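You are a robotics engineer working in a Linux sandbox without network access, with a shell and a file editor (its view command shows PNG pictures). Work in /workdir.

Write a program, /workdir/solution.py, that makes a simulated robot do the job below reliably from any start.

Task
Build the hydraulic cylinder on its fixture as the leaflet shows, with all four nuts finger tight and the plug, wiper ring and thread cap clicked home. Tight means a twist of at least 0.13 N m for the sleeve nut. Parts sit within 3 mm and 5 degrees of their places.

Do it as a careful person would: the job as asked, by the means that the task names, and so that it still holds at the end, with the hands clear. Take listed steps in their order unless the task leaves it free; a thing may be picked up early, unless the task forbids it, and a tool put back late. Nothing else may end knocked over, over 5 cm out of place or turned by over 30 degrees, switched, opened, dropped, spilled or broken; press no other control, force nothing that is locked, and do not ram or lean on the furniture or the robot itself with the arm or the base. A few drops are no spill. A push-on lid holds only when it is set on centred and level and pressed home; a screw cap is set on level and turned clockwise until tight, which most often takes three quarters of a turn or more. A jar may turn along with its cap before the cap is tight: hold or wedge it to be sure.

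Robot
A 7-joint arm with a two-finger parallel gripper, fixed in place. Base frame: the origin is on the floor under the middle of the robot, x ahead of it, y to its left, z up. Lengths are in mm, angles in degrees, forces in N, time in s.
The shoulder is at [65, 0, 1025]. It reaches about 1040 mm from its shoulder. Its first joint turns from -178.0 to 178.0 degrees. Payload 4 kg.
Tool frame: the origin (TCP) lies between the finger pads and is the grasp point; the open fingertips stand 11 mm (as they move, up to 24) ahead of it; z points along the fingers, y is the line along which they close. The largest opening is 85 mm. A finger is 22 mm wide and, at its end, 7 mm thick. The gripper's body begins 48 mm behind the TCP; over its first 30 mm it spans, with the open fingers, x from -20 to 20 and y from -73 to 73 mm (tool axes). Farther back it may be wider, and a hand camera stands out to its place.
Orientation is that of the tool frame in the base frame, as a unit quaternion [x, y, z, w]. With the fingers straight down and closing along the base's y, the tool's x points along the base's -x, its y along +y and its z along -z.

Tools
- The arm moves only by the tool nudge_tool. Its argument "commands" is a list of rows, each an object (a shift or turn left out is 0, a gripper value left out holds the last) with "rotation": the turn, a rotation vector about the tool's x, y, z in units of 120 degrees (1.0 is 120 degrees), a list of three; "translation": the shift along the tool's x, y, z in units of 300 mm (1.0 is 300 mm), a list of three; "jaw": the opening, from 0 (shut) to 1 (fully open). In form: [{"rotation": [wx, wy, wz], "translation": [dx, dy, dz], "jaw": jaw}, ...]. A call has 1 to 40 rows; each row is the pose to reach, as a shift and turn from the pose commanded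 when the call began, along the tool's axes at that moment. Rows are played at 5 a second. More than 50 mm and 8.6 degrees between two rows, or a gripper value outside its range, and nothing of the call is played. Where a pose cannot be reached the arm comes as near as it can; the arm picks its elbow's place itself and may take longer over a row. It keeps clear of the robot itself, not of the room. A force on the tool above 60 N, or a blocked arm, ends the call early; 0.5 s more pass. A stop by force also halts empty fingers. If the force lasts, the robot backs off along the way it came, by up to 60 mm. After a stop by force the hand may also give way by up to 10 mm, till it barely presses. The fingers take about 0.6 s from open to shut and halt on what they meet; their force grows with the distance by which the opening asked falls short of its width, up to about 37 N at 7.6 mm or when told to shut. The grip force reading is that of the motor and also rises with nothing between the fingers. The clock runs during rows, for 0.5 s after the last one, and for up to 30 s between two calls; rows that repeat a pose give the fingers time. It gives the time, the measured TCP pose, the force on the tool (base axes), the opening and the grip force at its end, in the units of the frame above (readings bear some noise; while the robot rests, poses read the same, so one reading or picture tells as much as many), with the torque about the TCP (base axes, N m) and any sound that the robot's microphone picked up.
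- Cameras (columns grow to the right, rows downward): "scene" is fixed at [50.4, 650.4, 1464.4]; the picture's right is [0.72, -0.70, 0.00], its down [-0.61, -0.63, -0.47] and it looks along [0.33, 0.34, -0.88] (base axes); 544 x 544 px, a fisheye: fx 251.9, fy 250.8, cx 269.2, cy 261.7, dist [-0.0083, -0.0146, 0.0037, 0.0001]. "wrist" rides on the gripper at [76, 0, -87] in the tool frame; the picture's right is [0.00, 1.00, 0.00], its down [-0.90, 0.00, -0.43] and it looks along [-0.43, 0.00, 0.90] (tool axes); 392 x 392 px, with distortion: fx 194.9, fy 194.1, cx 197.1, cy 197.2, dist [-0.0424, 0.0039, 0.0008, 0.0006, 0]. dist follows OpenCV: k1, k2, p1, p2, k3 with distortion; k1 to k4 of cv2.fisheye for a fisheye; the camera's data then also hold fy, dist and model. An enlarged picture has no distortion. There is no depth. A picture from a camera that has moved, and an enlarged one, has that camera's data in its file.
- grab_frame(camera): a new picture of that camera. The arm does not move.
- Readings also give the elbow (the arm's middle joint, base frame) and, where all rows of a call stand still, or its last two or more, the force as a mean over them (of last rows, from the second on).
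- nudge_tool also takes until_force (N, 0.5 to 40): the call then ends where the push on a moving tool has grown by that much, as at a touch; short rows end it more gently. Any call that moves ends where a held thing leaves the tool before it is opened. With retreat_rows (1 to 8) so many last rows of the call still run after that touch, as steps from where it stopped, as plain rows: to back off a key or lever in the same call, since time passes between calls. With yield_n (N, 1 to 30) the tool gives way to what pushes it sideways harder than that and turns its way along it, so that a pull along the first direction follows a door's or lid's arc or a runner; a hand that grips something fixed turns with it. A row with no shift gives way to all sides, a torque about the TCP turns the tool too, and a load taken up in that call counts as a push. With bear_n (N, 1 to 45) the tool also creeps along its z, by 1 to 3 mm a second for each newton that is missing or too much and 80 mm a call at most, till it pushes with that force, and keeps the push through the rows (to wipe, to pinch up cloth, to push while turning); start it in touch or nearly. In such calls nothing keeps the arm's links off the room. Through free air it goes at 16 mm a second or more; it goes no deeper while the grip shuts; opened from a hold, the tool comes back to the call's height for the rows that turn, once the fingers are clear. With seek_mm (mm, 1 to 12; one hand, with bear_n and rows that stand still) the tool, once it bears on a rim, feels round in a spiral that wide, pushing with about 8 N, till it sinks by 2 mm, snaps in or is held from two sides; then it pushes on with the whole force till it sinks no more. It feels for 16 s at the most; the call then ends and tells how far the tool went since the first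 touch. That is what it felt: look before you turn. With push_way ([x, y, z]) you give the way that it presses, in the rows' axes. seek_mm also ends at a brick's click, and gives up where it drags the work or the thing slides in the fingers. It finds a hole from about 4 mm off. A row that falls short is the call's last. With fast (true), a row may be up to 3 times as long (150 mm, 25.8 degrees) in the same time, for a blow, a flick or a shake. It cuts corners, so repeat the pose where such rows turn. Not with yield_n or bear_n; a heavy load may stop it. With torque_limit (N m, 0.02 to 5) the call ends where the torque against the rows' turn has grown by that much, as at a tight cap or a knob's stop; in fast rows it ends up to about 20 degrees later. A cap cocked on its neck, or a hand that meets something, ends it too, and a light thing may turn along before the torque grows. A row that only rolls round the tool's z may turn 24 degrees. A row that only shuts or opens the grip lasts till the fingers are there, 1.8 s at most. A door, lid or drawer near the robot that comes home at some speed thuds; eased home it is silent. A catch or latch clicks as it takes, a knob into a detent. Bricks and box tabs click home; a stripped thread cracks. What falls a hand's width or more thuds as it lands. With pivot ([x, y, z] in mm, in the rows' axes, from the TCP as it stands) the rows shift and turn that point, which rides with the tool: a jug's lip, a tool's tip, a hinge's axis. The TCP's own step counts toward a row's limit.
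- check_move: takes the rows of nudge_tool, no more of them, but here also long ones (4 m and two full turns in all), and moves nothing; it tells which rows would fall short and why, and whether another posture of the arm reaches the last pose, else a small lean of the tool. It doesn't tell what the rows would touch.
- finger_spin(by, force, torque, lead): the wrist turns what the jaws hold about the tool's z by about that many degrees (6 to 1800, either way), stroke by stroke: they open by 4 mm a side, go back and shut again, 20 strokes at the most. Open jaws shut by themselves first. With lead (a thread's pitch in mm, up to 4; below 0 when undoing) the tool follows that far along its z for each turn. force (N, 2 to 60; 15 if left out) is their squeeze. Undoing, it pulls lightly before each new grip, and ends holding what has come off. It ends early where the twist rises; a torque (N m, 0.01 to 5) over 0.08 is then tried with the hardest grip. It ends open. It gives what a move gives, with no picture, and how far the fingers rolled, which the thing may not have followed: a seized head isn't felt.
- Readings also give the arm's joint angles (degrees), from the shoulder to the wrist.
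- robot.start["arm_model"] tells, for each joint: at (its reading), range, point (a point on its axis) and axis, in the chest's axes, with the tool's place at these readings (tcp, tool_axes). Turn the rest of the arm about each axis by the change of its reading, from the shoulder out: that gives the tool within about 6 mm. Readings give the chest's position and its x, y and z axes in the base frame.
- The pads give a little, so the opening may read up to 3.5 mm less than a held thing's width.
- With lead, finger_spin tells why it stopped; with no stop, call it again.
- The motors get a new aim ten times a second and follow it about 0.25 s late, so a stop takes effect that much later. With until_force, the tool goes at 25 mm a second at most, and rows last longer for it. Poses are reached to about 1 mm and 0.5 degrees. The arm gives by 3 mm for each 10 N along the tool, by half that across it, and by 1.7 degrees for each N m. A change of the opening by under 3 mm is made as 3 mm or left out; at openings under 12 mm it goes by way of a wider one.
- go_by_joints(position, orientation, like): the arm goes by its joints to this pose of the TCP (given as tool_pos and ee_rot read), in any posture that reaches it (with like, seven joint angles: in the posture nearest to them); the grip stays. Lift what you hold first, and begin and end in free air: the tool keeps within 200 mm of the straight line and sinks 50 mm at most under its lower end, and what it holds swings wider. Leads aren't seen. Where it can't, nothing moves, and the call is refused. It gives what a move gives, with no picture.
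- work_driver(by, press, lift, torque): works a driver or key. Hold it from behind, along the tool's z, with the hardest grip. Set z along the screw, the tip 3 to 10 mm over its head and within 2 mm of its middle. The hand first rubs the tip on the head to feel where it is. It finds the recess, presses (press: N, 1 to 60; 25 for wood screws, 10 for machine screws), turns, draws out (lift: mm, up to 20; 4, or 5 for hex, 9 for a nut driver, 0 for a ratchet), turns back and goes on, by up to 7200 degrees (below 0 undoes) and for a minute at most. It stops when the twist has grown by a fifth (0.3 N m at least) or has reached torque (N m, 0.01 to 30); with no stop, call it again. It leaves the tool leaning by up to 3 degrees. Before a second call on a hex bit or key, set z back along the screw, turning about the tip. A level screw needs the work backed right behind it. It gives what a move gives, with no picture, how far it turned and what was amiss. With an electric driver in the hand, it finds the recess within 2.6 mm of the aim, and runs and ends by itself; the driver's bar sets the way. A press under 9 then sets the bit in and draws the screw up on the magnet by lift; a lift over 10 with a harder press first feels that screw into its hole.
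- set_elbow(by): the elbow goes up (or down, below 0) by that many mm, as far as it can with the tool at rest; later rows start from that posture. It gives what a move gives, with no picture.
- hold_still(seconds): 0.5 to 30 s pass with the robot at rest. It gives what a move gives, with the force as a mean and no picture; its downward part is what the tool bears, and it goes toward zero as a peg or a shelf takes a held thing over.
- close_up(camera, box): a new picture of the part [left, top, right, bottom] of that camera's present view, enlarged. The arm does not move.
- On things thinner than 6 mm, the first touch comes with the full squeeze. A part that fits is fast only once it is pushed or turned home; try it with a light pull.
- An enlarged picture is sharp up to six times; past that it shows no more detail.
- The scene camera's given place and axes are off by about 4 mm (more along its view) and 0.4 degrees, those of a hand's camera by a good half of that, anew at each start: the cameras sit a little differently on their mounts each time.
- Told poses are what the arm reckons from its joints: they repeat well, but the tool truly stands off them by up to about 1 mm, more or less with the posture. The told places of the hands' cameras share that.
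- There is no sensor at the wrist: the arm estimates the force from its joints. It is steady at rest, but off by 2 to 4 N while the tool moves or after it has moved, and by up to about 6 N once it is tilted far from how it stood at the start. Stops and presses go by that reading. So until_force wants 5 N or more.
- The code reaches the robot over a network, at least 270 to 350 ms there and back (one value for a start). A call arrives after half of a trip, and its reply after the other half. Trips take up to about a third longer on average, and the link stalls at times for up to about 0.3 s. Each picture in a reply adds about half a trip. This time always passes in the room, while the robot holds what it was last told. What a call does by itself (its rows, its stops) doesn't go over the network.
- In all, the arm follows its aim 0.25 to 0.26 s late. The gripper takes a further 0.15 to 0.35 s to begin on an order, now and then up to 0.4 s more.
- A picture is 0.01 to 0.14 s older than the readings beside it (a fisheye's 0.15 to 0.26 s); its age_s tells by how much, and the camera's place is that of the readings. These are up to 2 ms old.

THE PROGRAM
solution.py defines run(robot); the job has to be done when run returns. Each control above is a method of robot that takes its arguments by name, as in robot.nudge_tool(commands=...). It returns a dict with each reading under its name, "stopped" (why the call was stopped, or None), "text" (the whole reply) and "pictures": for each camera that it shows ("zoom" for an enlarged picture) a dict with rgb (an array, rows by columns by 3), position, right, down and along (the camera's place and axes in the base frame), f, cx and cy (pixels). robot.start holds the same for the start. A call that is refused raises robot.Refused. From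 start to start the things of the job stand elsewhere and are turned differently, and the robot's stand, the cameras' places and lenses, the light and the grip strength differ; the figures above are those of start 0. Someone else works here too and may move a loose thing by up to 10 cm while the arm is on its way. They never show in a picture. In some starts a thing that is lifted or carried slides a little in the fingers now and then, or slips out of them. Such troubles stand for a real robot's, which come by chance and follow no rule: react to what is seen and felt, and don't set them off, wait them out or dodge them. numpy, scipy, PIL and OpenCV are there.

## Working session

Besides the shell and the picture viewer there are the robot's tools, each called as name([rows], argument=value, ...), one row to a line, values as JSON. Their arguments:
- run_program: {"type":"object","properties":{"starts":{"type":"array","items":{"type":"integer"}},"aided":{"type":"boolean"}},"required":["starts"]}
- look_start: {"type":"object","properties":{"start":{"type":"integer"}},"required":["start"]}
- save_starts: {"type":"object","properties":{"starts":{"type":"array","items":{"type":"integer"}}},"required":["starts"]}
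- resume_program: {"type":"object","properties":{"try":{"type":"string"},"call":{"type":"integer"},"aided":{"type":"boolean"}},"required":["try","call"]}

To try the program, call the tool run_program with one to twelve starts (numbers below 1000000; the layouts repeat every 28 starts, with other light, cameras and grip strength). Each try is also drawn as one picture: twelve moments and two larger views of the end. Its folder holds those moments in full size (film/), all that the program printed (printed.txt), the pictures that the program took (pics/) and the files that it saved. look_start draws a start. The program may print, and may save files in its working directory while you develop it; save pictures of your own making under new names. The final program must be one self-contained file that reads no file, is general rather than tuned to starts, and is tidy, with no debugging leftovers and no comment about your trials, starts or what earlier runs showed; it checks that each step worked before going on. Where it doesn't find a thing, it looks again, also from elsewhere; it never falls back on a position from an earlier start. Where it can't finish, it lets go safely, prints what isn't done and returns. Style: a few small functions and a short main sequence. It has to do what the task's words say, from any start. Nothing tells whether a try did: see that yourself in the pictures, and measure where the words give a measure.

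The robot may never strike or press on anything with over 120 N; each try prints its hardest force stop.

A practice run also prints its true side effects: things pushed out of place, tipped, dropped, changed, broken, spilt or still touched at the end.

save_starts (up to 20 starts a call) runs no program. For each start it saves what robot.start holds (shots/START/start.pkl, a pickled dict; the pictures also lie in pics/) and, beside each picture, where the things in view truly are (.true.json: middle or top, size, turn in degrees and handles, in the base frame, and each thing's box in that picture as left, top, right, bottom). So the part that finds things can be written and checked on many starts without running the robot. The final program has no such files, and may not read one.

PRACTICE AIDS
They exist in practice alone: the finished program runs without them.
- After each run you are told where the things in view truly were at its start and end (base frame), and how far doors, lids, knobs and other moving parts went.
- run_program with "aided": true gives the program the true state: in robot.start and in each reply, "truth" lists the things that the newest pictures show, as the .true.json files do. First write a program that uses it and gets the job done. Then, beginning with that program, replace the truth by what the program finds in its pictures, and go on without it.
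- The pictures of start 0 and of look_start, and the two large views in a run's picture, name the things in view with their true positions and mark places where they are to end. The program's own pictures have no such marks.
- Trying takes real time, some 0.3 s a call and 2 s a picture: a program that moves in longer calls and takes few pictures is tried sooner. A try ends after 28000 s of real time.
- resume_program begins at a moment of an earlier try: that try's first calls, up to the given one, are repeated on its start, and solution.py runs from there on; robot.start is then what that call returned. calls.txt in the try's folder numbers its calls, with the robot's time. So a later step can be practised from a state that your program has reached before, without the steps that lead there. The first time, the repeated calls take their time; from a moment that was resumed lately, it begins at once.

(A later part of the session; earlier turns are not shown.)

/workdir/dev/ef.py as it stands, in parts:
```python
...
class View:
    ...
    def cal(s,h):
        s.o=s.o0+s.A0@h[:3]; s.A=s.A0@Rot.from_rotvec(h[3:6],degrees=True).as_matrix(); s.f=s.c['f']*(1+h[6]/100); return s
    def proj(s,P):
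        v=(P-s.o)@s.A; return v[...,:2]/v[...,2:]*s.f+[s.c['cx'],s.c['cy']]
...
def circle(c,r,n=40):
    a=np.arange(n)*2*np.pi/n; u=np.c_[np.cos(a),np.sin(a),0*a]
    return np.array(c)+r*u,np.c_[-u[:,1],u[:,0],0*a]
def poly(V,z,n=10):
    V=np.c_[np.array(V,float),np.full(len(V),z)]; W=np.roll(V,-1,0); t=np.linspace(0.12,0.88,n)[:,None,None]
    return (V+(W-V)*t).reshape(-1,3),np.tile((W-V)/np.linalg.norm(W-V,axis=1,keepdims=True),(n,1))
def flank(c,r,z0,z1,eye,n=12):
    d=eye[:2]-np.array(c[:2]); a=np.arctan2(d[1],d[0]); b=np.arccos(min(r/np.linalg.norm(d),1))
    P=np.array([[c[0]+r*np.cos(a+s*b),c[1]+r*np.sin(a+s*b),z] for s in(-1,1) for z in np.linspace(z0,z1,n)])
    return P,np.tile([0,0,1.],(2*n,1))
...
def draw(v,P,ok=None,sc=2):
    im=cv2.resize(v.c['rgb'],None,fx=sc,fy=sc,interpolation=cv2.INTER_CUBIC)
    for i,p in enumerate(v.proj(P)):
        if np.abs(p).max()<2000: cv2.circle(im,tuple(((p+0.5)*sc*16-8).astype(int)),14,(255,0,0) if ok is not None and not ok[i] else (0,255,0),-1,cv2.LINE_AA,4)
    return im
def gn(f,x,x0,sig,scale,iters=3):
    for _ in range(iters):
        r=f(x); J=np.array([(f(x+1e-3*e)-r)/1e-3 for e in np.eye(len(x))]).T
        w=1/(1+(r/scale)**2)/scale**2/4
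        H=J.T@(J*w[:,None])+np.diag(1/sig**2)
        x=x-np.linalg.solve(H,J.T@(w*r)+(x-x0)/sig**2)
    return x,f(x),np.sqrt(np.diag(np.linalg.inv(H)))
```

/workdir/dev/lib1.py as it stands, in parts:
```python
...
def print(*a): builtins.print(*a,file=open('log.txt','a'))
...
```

View /workdir/v/a.png

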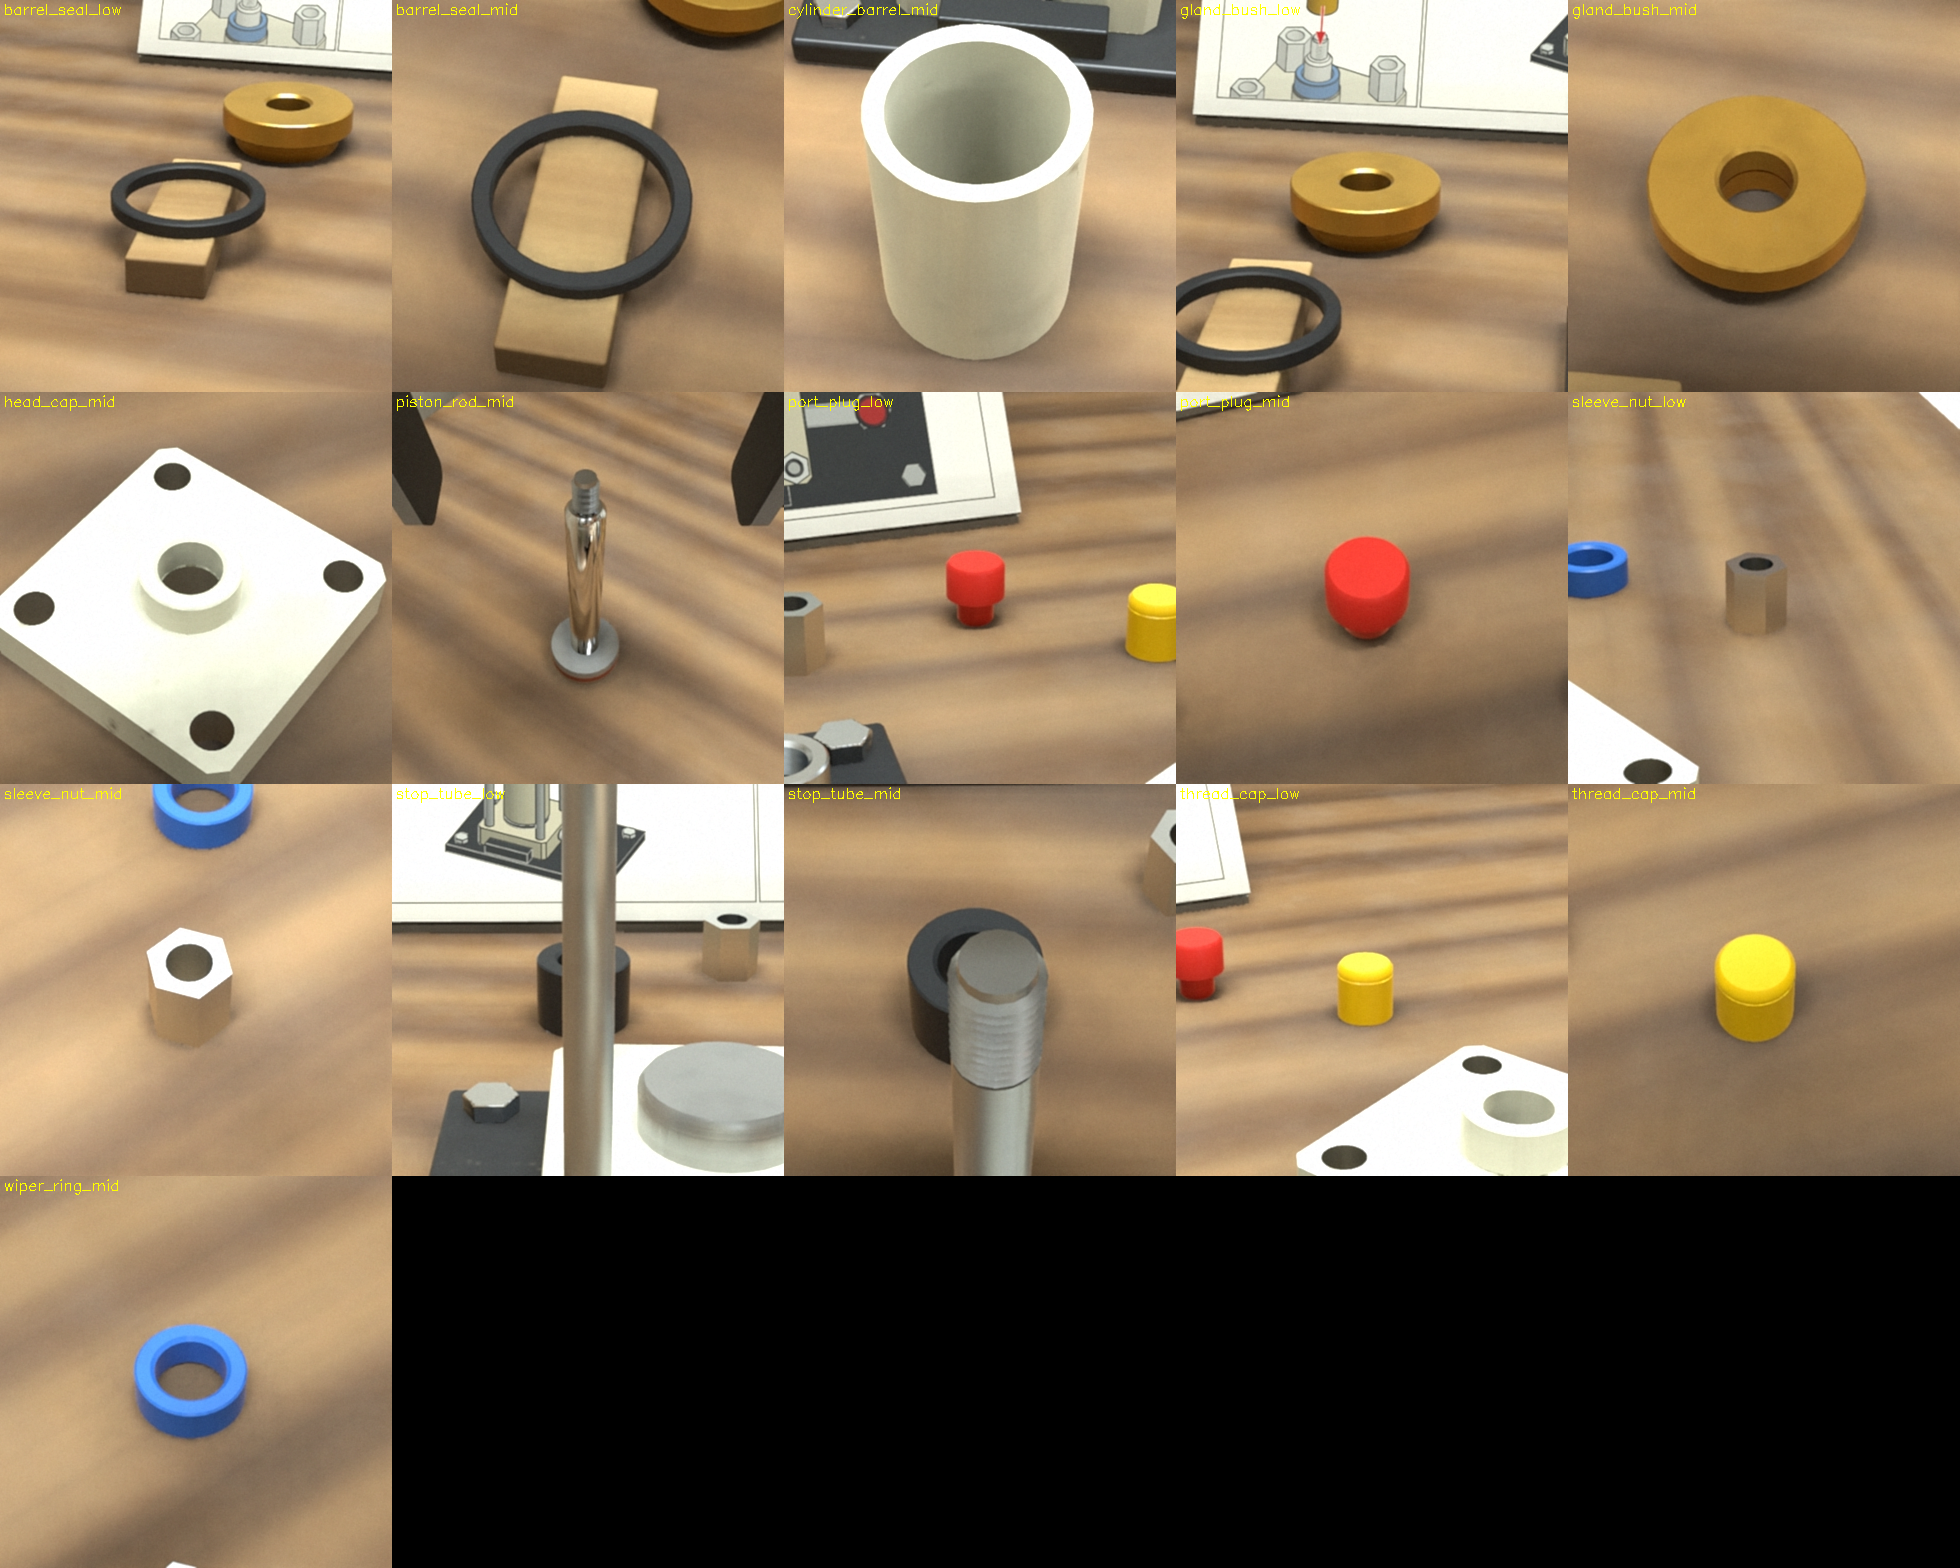

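```bash
cd /workdir; cat > dev/fitparts.py <<'E'
import sys,glob,json; sys.path.insert(0,'dev')
from ef import *
H=np.array([-0.08,2.07,-6.9,-0.33,-0.08,-0.01,0])
def norm(xy,sides):
    if not sides: return np.hypot(xy[...,0],xy[...,1])
    a=np.arange(sides)*2*np.pi/sides
    return (xy@np.array([np.cos(a),np.sin(a)])).max(-1)
def inside(shape,P,m=0.12):
    res=np.zeros(P.shape[:-1],bool)
    for prof,sides,c,solid in shape:
        r,z=np.array(prof,float).T; s=m if solid else -m
        k=(P[...,2]>z[0]+s)&(P[...,2]<z[-1]-s)&(norm(P[...,:2]-c,sides)<np.minimum(np.interp(P[...,2]-m,z,r),np.interp(P[...,2]+m,z,r))-s)
        res=res|k if solid else res&~k
    return res
def edges(shape,eye):
    E=[]
    for prof,sides,c,solid in shape:
        for r,z in prof:
            if sides:
                a=(np.arange(sides)+.5)*2*np.pi/sides; E.append(poly(np.c_[np.cos(a),np.sin(a)]*r/np.cos(np.pi/sides)+c,z,8))
            else: E.append(circle([*c,z],r,48))
        if solid and not sides:
            for (r,z),(r2,z2) in zip(prof,prof[1:]):
                if z2-z>3: E.append(flank(c,(r+r2)/2,z+1,z2-1,eye,8))
    return np.vstack([e[0] for e in E]),np.vstack([e[1] for e in E])
def visible(shape,P,eye):
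    d=eye-P; d/=np.linalg.norm(d,axis=1,keepdims=True)
    return ~inside(shape,P[:,None]+d[:,None]*np.geomspace(0.3,150,70)[:,None]).any(1)
O=np.zeros(2)
def S(*p,sides=0,c=O): return (p,sides,np.array(c),True)
def B(*p,c=O): return (p,0,np.array(c),False)
M={
'barrel_seal':(dict(ro=24.5,ri=20.3,h=5,z=752),lambda g:[S((g['ro'],0),(g['ro'],g['h'])),B((g['ri'],0),(g['ri'],g['h']))]),
'cylinder_barrel':(dict(ro=24.5,ri=20,h=70),lambda g:[S((g['ro'],0),(g['ro'],g['h'])),B((g['ri'],0),(g['ri'],g['h']))]),
'piston_rod':(dict(rp=19.5,hp=16,rr=8,hs=122,rs=4.9,rt=4,h=136),lambda g:[S((g['rp'],0),(g['rp'],g['hp']),(g['rr'],g['hp']),(g['rr'],g['hs']-2),(6.5,g['hs']),(g['rs'],g['hs']),(g['rs'],g['h']-1),(g['rt'],g['h']))]),
'stop_tube':(dict(ro=15,ri=8.5,rc=9.3,h=22),lambda g:[S((g['ro'],0),(g['ro'],g['h'])),B((g['ri'],0),(g['ri'],g['h']-1),(g['rc'],g['h']))]),
'gland_bush':(dict(r0=18.5,rs=19.5,hs=9,ro=24.5,ri=8.4,rc=9.3,h=17),lambda g:[S((g['r0'],0),(g['rs'],3),(g['rs'],g['hs']),(g['ro'],g['hs']),(g['ro'],g['h'])),B((g['ri'],0),(g['ri'],g['h']-1),(g['rc'],g['h']))]),
'head_cap':(dict(w=40,t=18,rb=12,h=28,ri=8.4,rh=5.5,a=30),lambda g:[S((g['w'],0),(g['w'],g['t']),sides=4),S((g['rb'],g['t']),(g['rb'],g['h'])),B((g['ri'],g['t']),(g['ri'],g['h']))]+[B((g['rh'],0),(g['rh'],g['t']),c=(i*g['a'],j*g['a'])) for i in(-1,1) for j in(-1,1)]),
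'sleeve_nut':(dict(w=8.5,ri=5.2,h=20),lambda g:[S((g['w'],0),(g['w'],g['h']),sides=6),B((g['ri'],0),(g['ri'],g['h']))]),
'wiper_ring':(dict(ro=13,ri=8.2,rc=9.2,h=10),lambda g:[S((g['ro'],0),(g['ro'],g['h'])),B((g['ri'],0),(g['ri'],g['h']-1),(g['rc'],g['h']))]),
'port_plug':(dict(r0=5.2,rs=6,hs=9,ro=9.5,rt=8.7,h=21),lambda g:[S((g['r0'],0),(g['rs'],1.5),(g['rs'],g['hs']),(g['ro'],g['hs']),(g['ro'],g['h']-1),(g['rt'],g['h']))]),
'thread_cap':(dict(ro=9,rt=8,h=19),lambda g:[S((g['ro'],0),(g['ro'],g['h']-1),(g['rt'],g['h']))]),
}
TR={t['name'].replace(' ','_'):t for t in json.load(open('shots/2/pics/000_scene.true.json'))['things']}
TR['sleeve_nut']=dict(centre=[455,185,750],yaw=172)
ims=[]
for n,(G,mk) in M.items():
    if len(sys.argv)>1 and n not in sys.argv: continue
    fs=glob.glob(f'runs/009_start2/{n}_*.pkl')+(glob.glob(f'runs/006_start2/{n}_*.pkl') if n!='sleeve_nut' else [])
    fs=[f for f in fs if not(n=='stop_tube' and '009' in f)]
    V=[View(pickle.load(open(f,'rb'))).cal(H) for f in fs]
    G=dict(G,x=TR[n]['centre'][0],y=TR[n]['centre'][1],yaw=TR[n]['yaw']); G.setdefault('z',740)
    for i in range(len(V)): G.update({f'u{i}':0,f'v{i}':0,f'w{i}':0})
    K=list(G); x0=np.array([G[k] for k in K],float); x=x0.copy()
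    sig=np.array([0.01 if k in('z','h') or (k=='yaw' and n not in('head_cap','sleeve_nut')) else 0.4 if k[0] in 'uvw' and k[1:].isdigit() else 3 for k in K])
    def model(x,i,vis=False):
        g=dict(zip(K,x)); sh=mk(g); R=Rot.from_euler('z',g['yaw'],degrees=True); o=np.array([g['x']+g[f'u{i}'],g['y']+g[f'v{i}'],g['z']+g[f'w{i}']]); eye=R.inv().apply(V[i].o-o)
        P,T=edges(sh,eye)
        return R.apply(P)+o,R.apply(T),visible(sh,P,eye) if vis else None
    for reach in (14,10,8,6,5,3,3,2,2):
        Q=[]
        for i,v in enumerate(V):
            P,T,vis=model(x,i,True); q,nn,ok=v.edges(P,T,reach); Q.append((q,nn,ok&vis,vis))
        f=lambda x:np.concatenate([((v.proj(model(x,i)[0])-Q[i][0])*Q[i][1]).sum(1)[Q[i][2]] for i,v in enumerate(V)])
        x,r,sd=gn(f,x,x0,sig,reach/4,2)
    print(n,{k:round(float(v),2) for k,v in zip(K,x) if not k[1:].isdigit() or k=='r0'},np.median(abs(r)).round(2))
    for i,f in enumerate(fs):
        if 'low' in f or ('mid' in f and not any('low' in f for f in fs)) or (n=='stop_tube' and 'side' in f):
            P=model(x,i)[0]; c=V[i].proj(P); w=int(max(np.ptp(c,axis=0))*0.6*3); m=((c.max(0)+c.min(0))/2*3).astype(int)
            im=np.pad(draw(V[i],P[Q[i][3]],Q[i][2][Q[i][3]],3),((600,600),(600,600),(0,0)))[600+m[1]-w:600+m[1]+w,600+m[0]-w:600+m[0]+w]
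            ims.append(cv2.resize(im,(390,390),interpolation=cv2.INTER_AREA)[::-1,::-1])
while len(ims)%5: ims.append(ims[0]*0)
Image.fromarray(np.vstack([np.hstack(ims[i:i+5]) for i in range(0,len(ims),5)])).save('v/a.png')
E
python3 dev/fitparts.py
```

```text
barrel_seal {'ro': 24.45, 'ri': 20.54, 'h': 5.0, 'z': 752.0, 'x': 223.57, 'y': 596.06, 'yaw': -41.0} 0.53
cylinder_barrel {'ro': 24.63, 'ri': 19.89, 'h': 70.0, 'x': 226.91, 'y': 389.42, 'yaw': -119.0, 'z': 740.0} 0.38
piston_rod {'rp': 19.34, 'hp': 15.67, 'rr': 7.86, 'hs': 123.0, 'rs': 4.85, 'rt': 4.83, 'h': 136.0, 'x': 45.84, 'y': 696.63, 'yaw': -25.0, 'z': 740.0} 0.28
stop_tube {'ro': 14.57, 'ri': 9.34, 'rc': 9.31, 'h': 22.0, 'x': 377.54, 'y': 582.56, 'yaw': 92.0, 'z': 740.0} 0.23
gland_bush {'r0': 18.43, 'rs': 21.27, 'hs': 8.13, 'ro': 24.31, 'ri': 8.44, 'rc': 9.28, 'h': 17.0, 'x': 296.94, 'y': 647.0, 'yaw': -123.0, 'z': 740.0} 0.43
head_cap {'w': 40.22, 't': 16.92, 'rb': 13.7, 'h': 28.0, 'ri': 8.61, 'rh': 5.43, 'a': 30.06, 'x': 447.4, 'y': 312.56, 'yaw': -103.96, 'z': 740.0} 0.18
sleeve_nut {'w': 8.74, 'ri': 5.14, 'h': 20.0, 'x': 454.84, 'y': 185.51, 'yaw': 172.34, 'z': 740.0} 0.13
wiper_ring {'ro': 13.06, 'ri': 8.49, 'rc': 8.17, 'h': 10.0, 'x': 518.18, 'y': 193.45, 'yaw': 52.0, 'z': 740.0} 0.36
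port_plug {'r0': 5.02, 'rs': 6.11, 'hs': 9.08, 'ro': 9.38, 'rt': 8.57, 'h': 21.0, 'x': 520.28, 'y': 450.03, 'yaw': -17.0, 'z': 740.0} 0.24
thread_cap {'ro': 8.98, 'rt': 7.94, 'h': 19.0, 'x': 529.39, 'y': 390.9, 'yaw': -17.0, 'z': 740.0} 0.43
```

View /workdir/v/a.png

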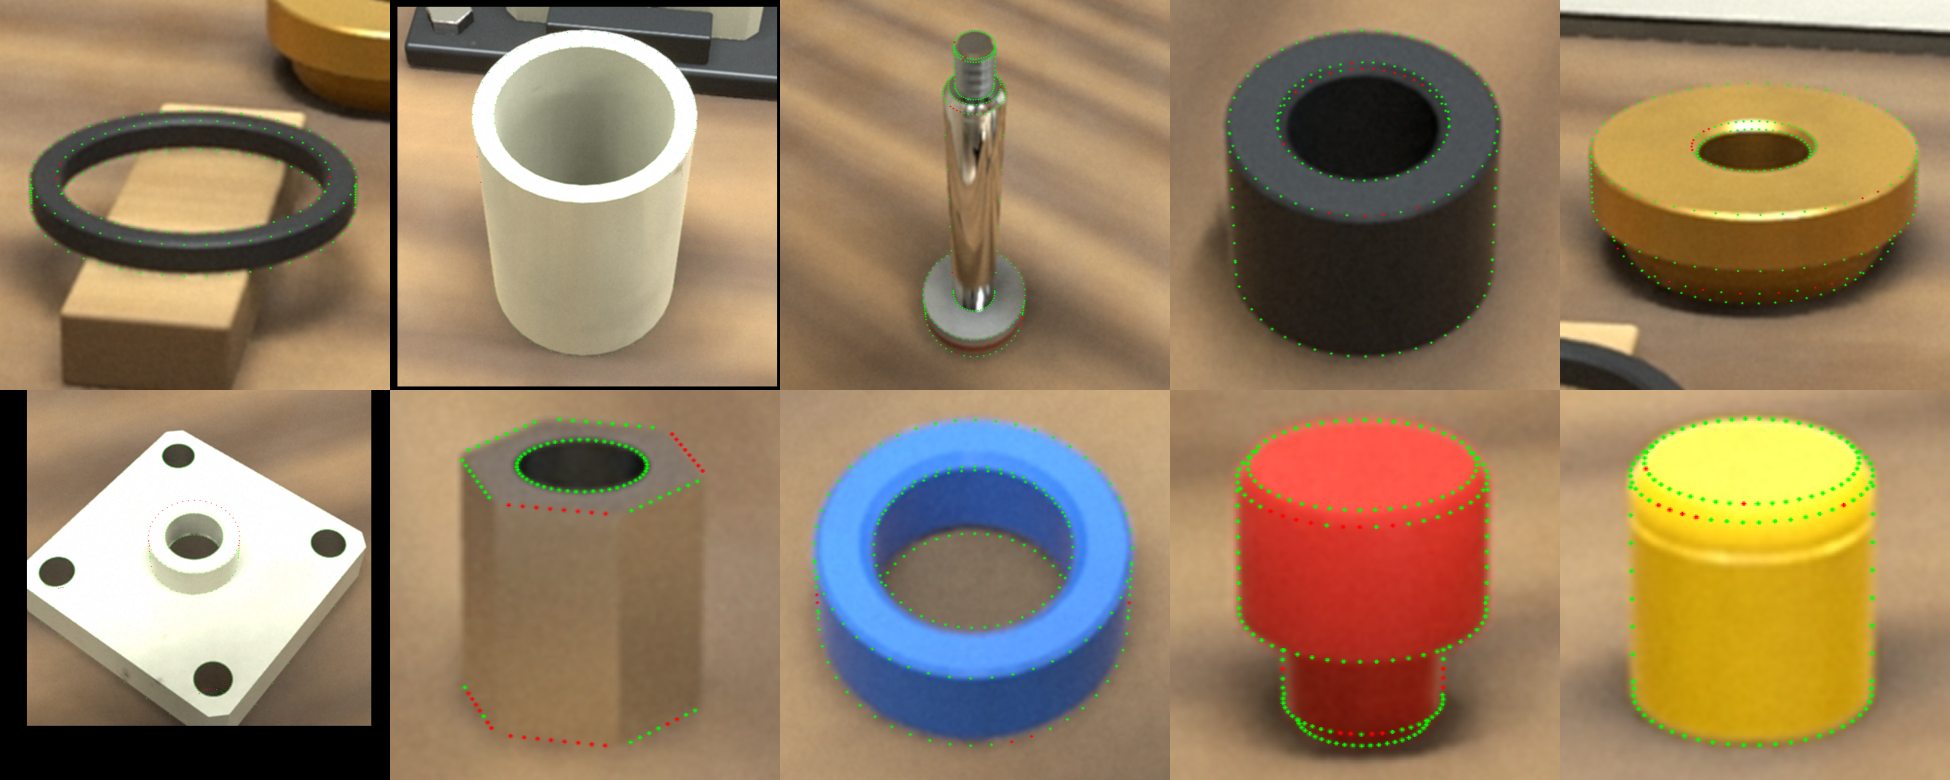

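```bash
cd /workdir; cat > dev/fing.py <<'E'
import sys; sys.path.insert(0,'dev')
from ef import *
H=np.array([-0.08,2.07,-6.9,-0.33,-0.08,-0.01,0])
ims=[]
for g in (0,17,49,85):
    v=View(pickle.load(open(f'runs/007_start2/jawz{g:02d}.pkl','rb'))).cal(H)
    # tool pose from told camera pose
    Ac=np.array([[0,1,0],[-0.903,0,-0.4297],[-0.4297,0,0.903]]).T; Rt=v.A0@Ac.T; pt=v.o0-Rt@[76,0,-87]
    if g==0: print(pt, Rt.T@(v.o0-np.array([349.8,350.5,1050.0])))
    pt=np.array([349.8,350.5,1050.0])
    y,z=np.meshgrid(np.arange(-5,75,0.2),np.arange(-60,30,0.2))
    P=pt+np.stack([0*y+11,y,z],-1)@Rt.T; uv=v.proj(P).astype(np.float32)
    im=cv2.remap((255*(v.c['rgb']/255)**0.55).astype(np.uint8),uv[...,0],uv[...,1],cv2.INTER_CUBIC)
    for t in range(-60,30,10):
        im[int((t+60)*5),::3]=(255,0,0); cv2.putText(im,str(t),(0,int((t+60)*5)),0,.4,(255,255,0))
    for t in range(0,75,10): im[::3,int((t+5)*5)]=(255,0,0)
    ims.append(im)
Image.fromarray(np.hstack(ims)).save('v/a.png')
E
python3 dev/fing.py; python3 - <<'E'
import json,numpy as np,collections
R=collections.defaultdict(dict)
for s in range(28):
    for c in ('scene','wrist'):
        for t in json.load(open(f'/workdir/shots/{s}/pics/000_{c}.true.json'))['things']:
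            R[t['name']][tuple(t['centre'])]=np.hypot(t['centre'][0]-60,t['centre'][1])
for k,v in R.items(): print(k,len(v),np.sort(list(v.values())).round().astype(int)[[0,1,len(v)//2,-5,-4,-3,-2,-1]])
E
```

```text
[ 350.18632093  350.57312636 1049.33359597] [ 76.32944723   0.22152119 -86.33837432]
barrel seal 28 [364 438 552 611 617 630 688 727]
cylinder barrel 28 [389 423 675 759 770 779 836 845]
piston rod 28 [417 461 696 749 752 769 782 795]
stop tube 27 [397 401 617 692 692 799 800 871]
gland bush 28 [369 451 716 777 778 800 821 827]
head cap 28 [378 389 608 714 736 767 792 829]
sleeve nut 106 [330 340 536 721 738 793 795 812]
wiper ring 26 [307 309 587 706 706 714 728 790]
port plug 27 [404 476 587 702 723 725 740 770]
thread cap 27 [376 396 551 610 615 626 651 674]
seal rest 14 [364 490 523 581 593 595 617 630]
```

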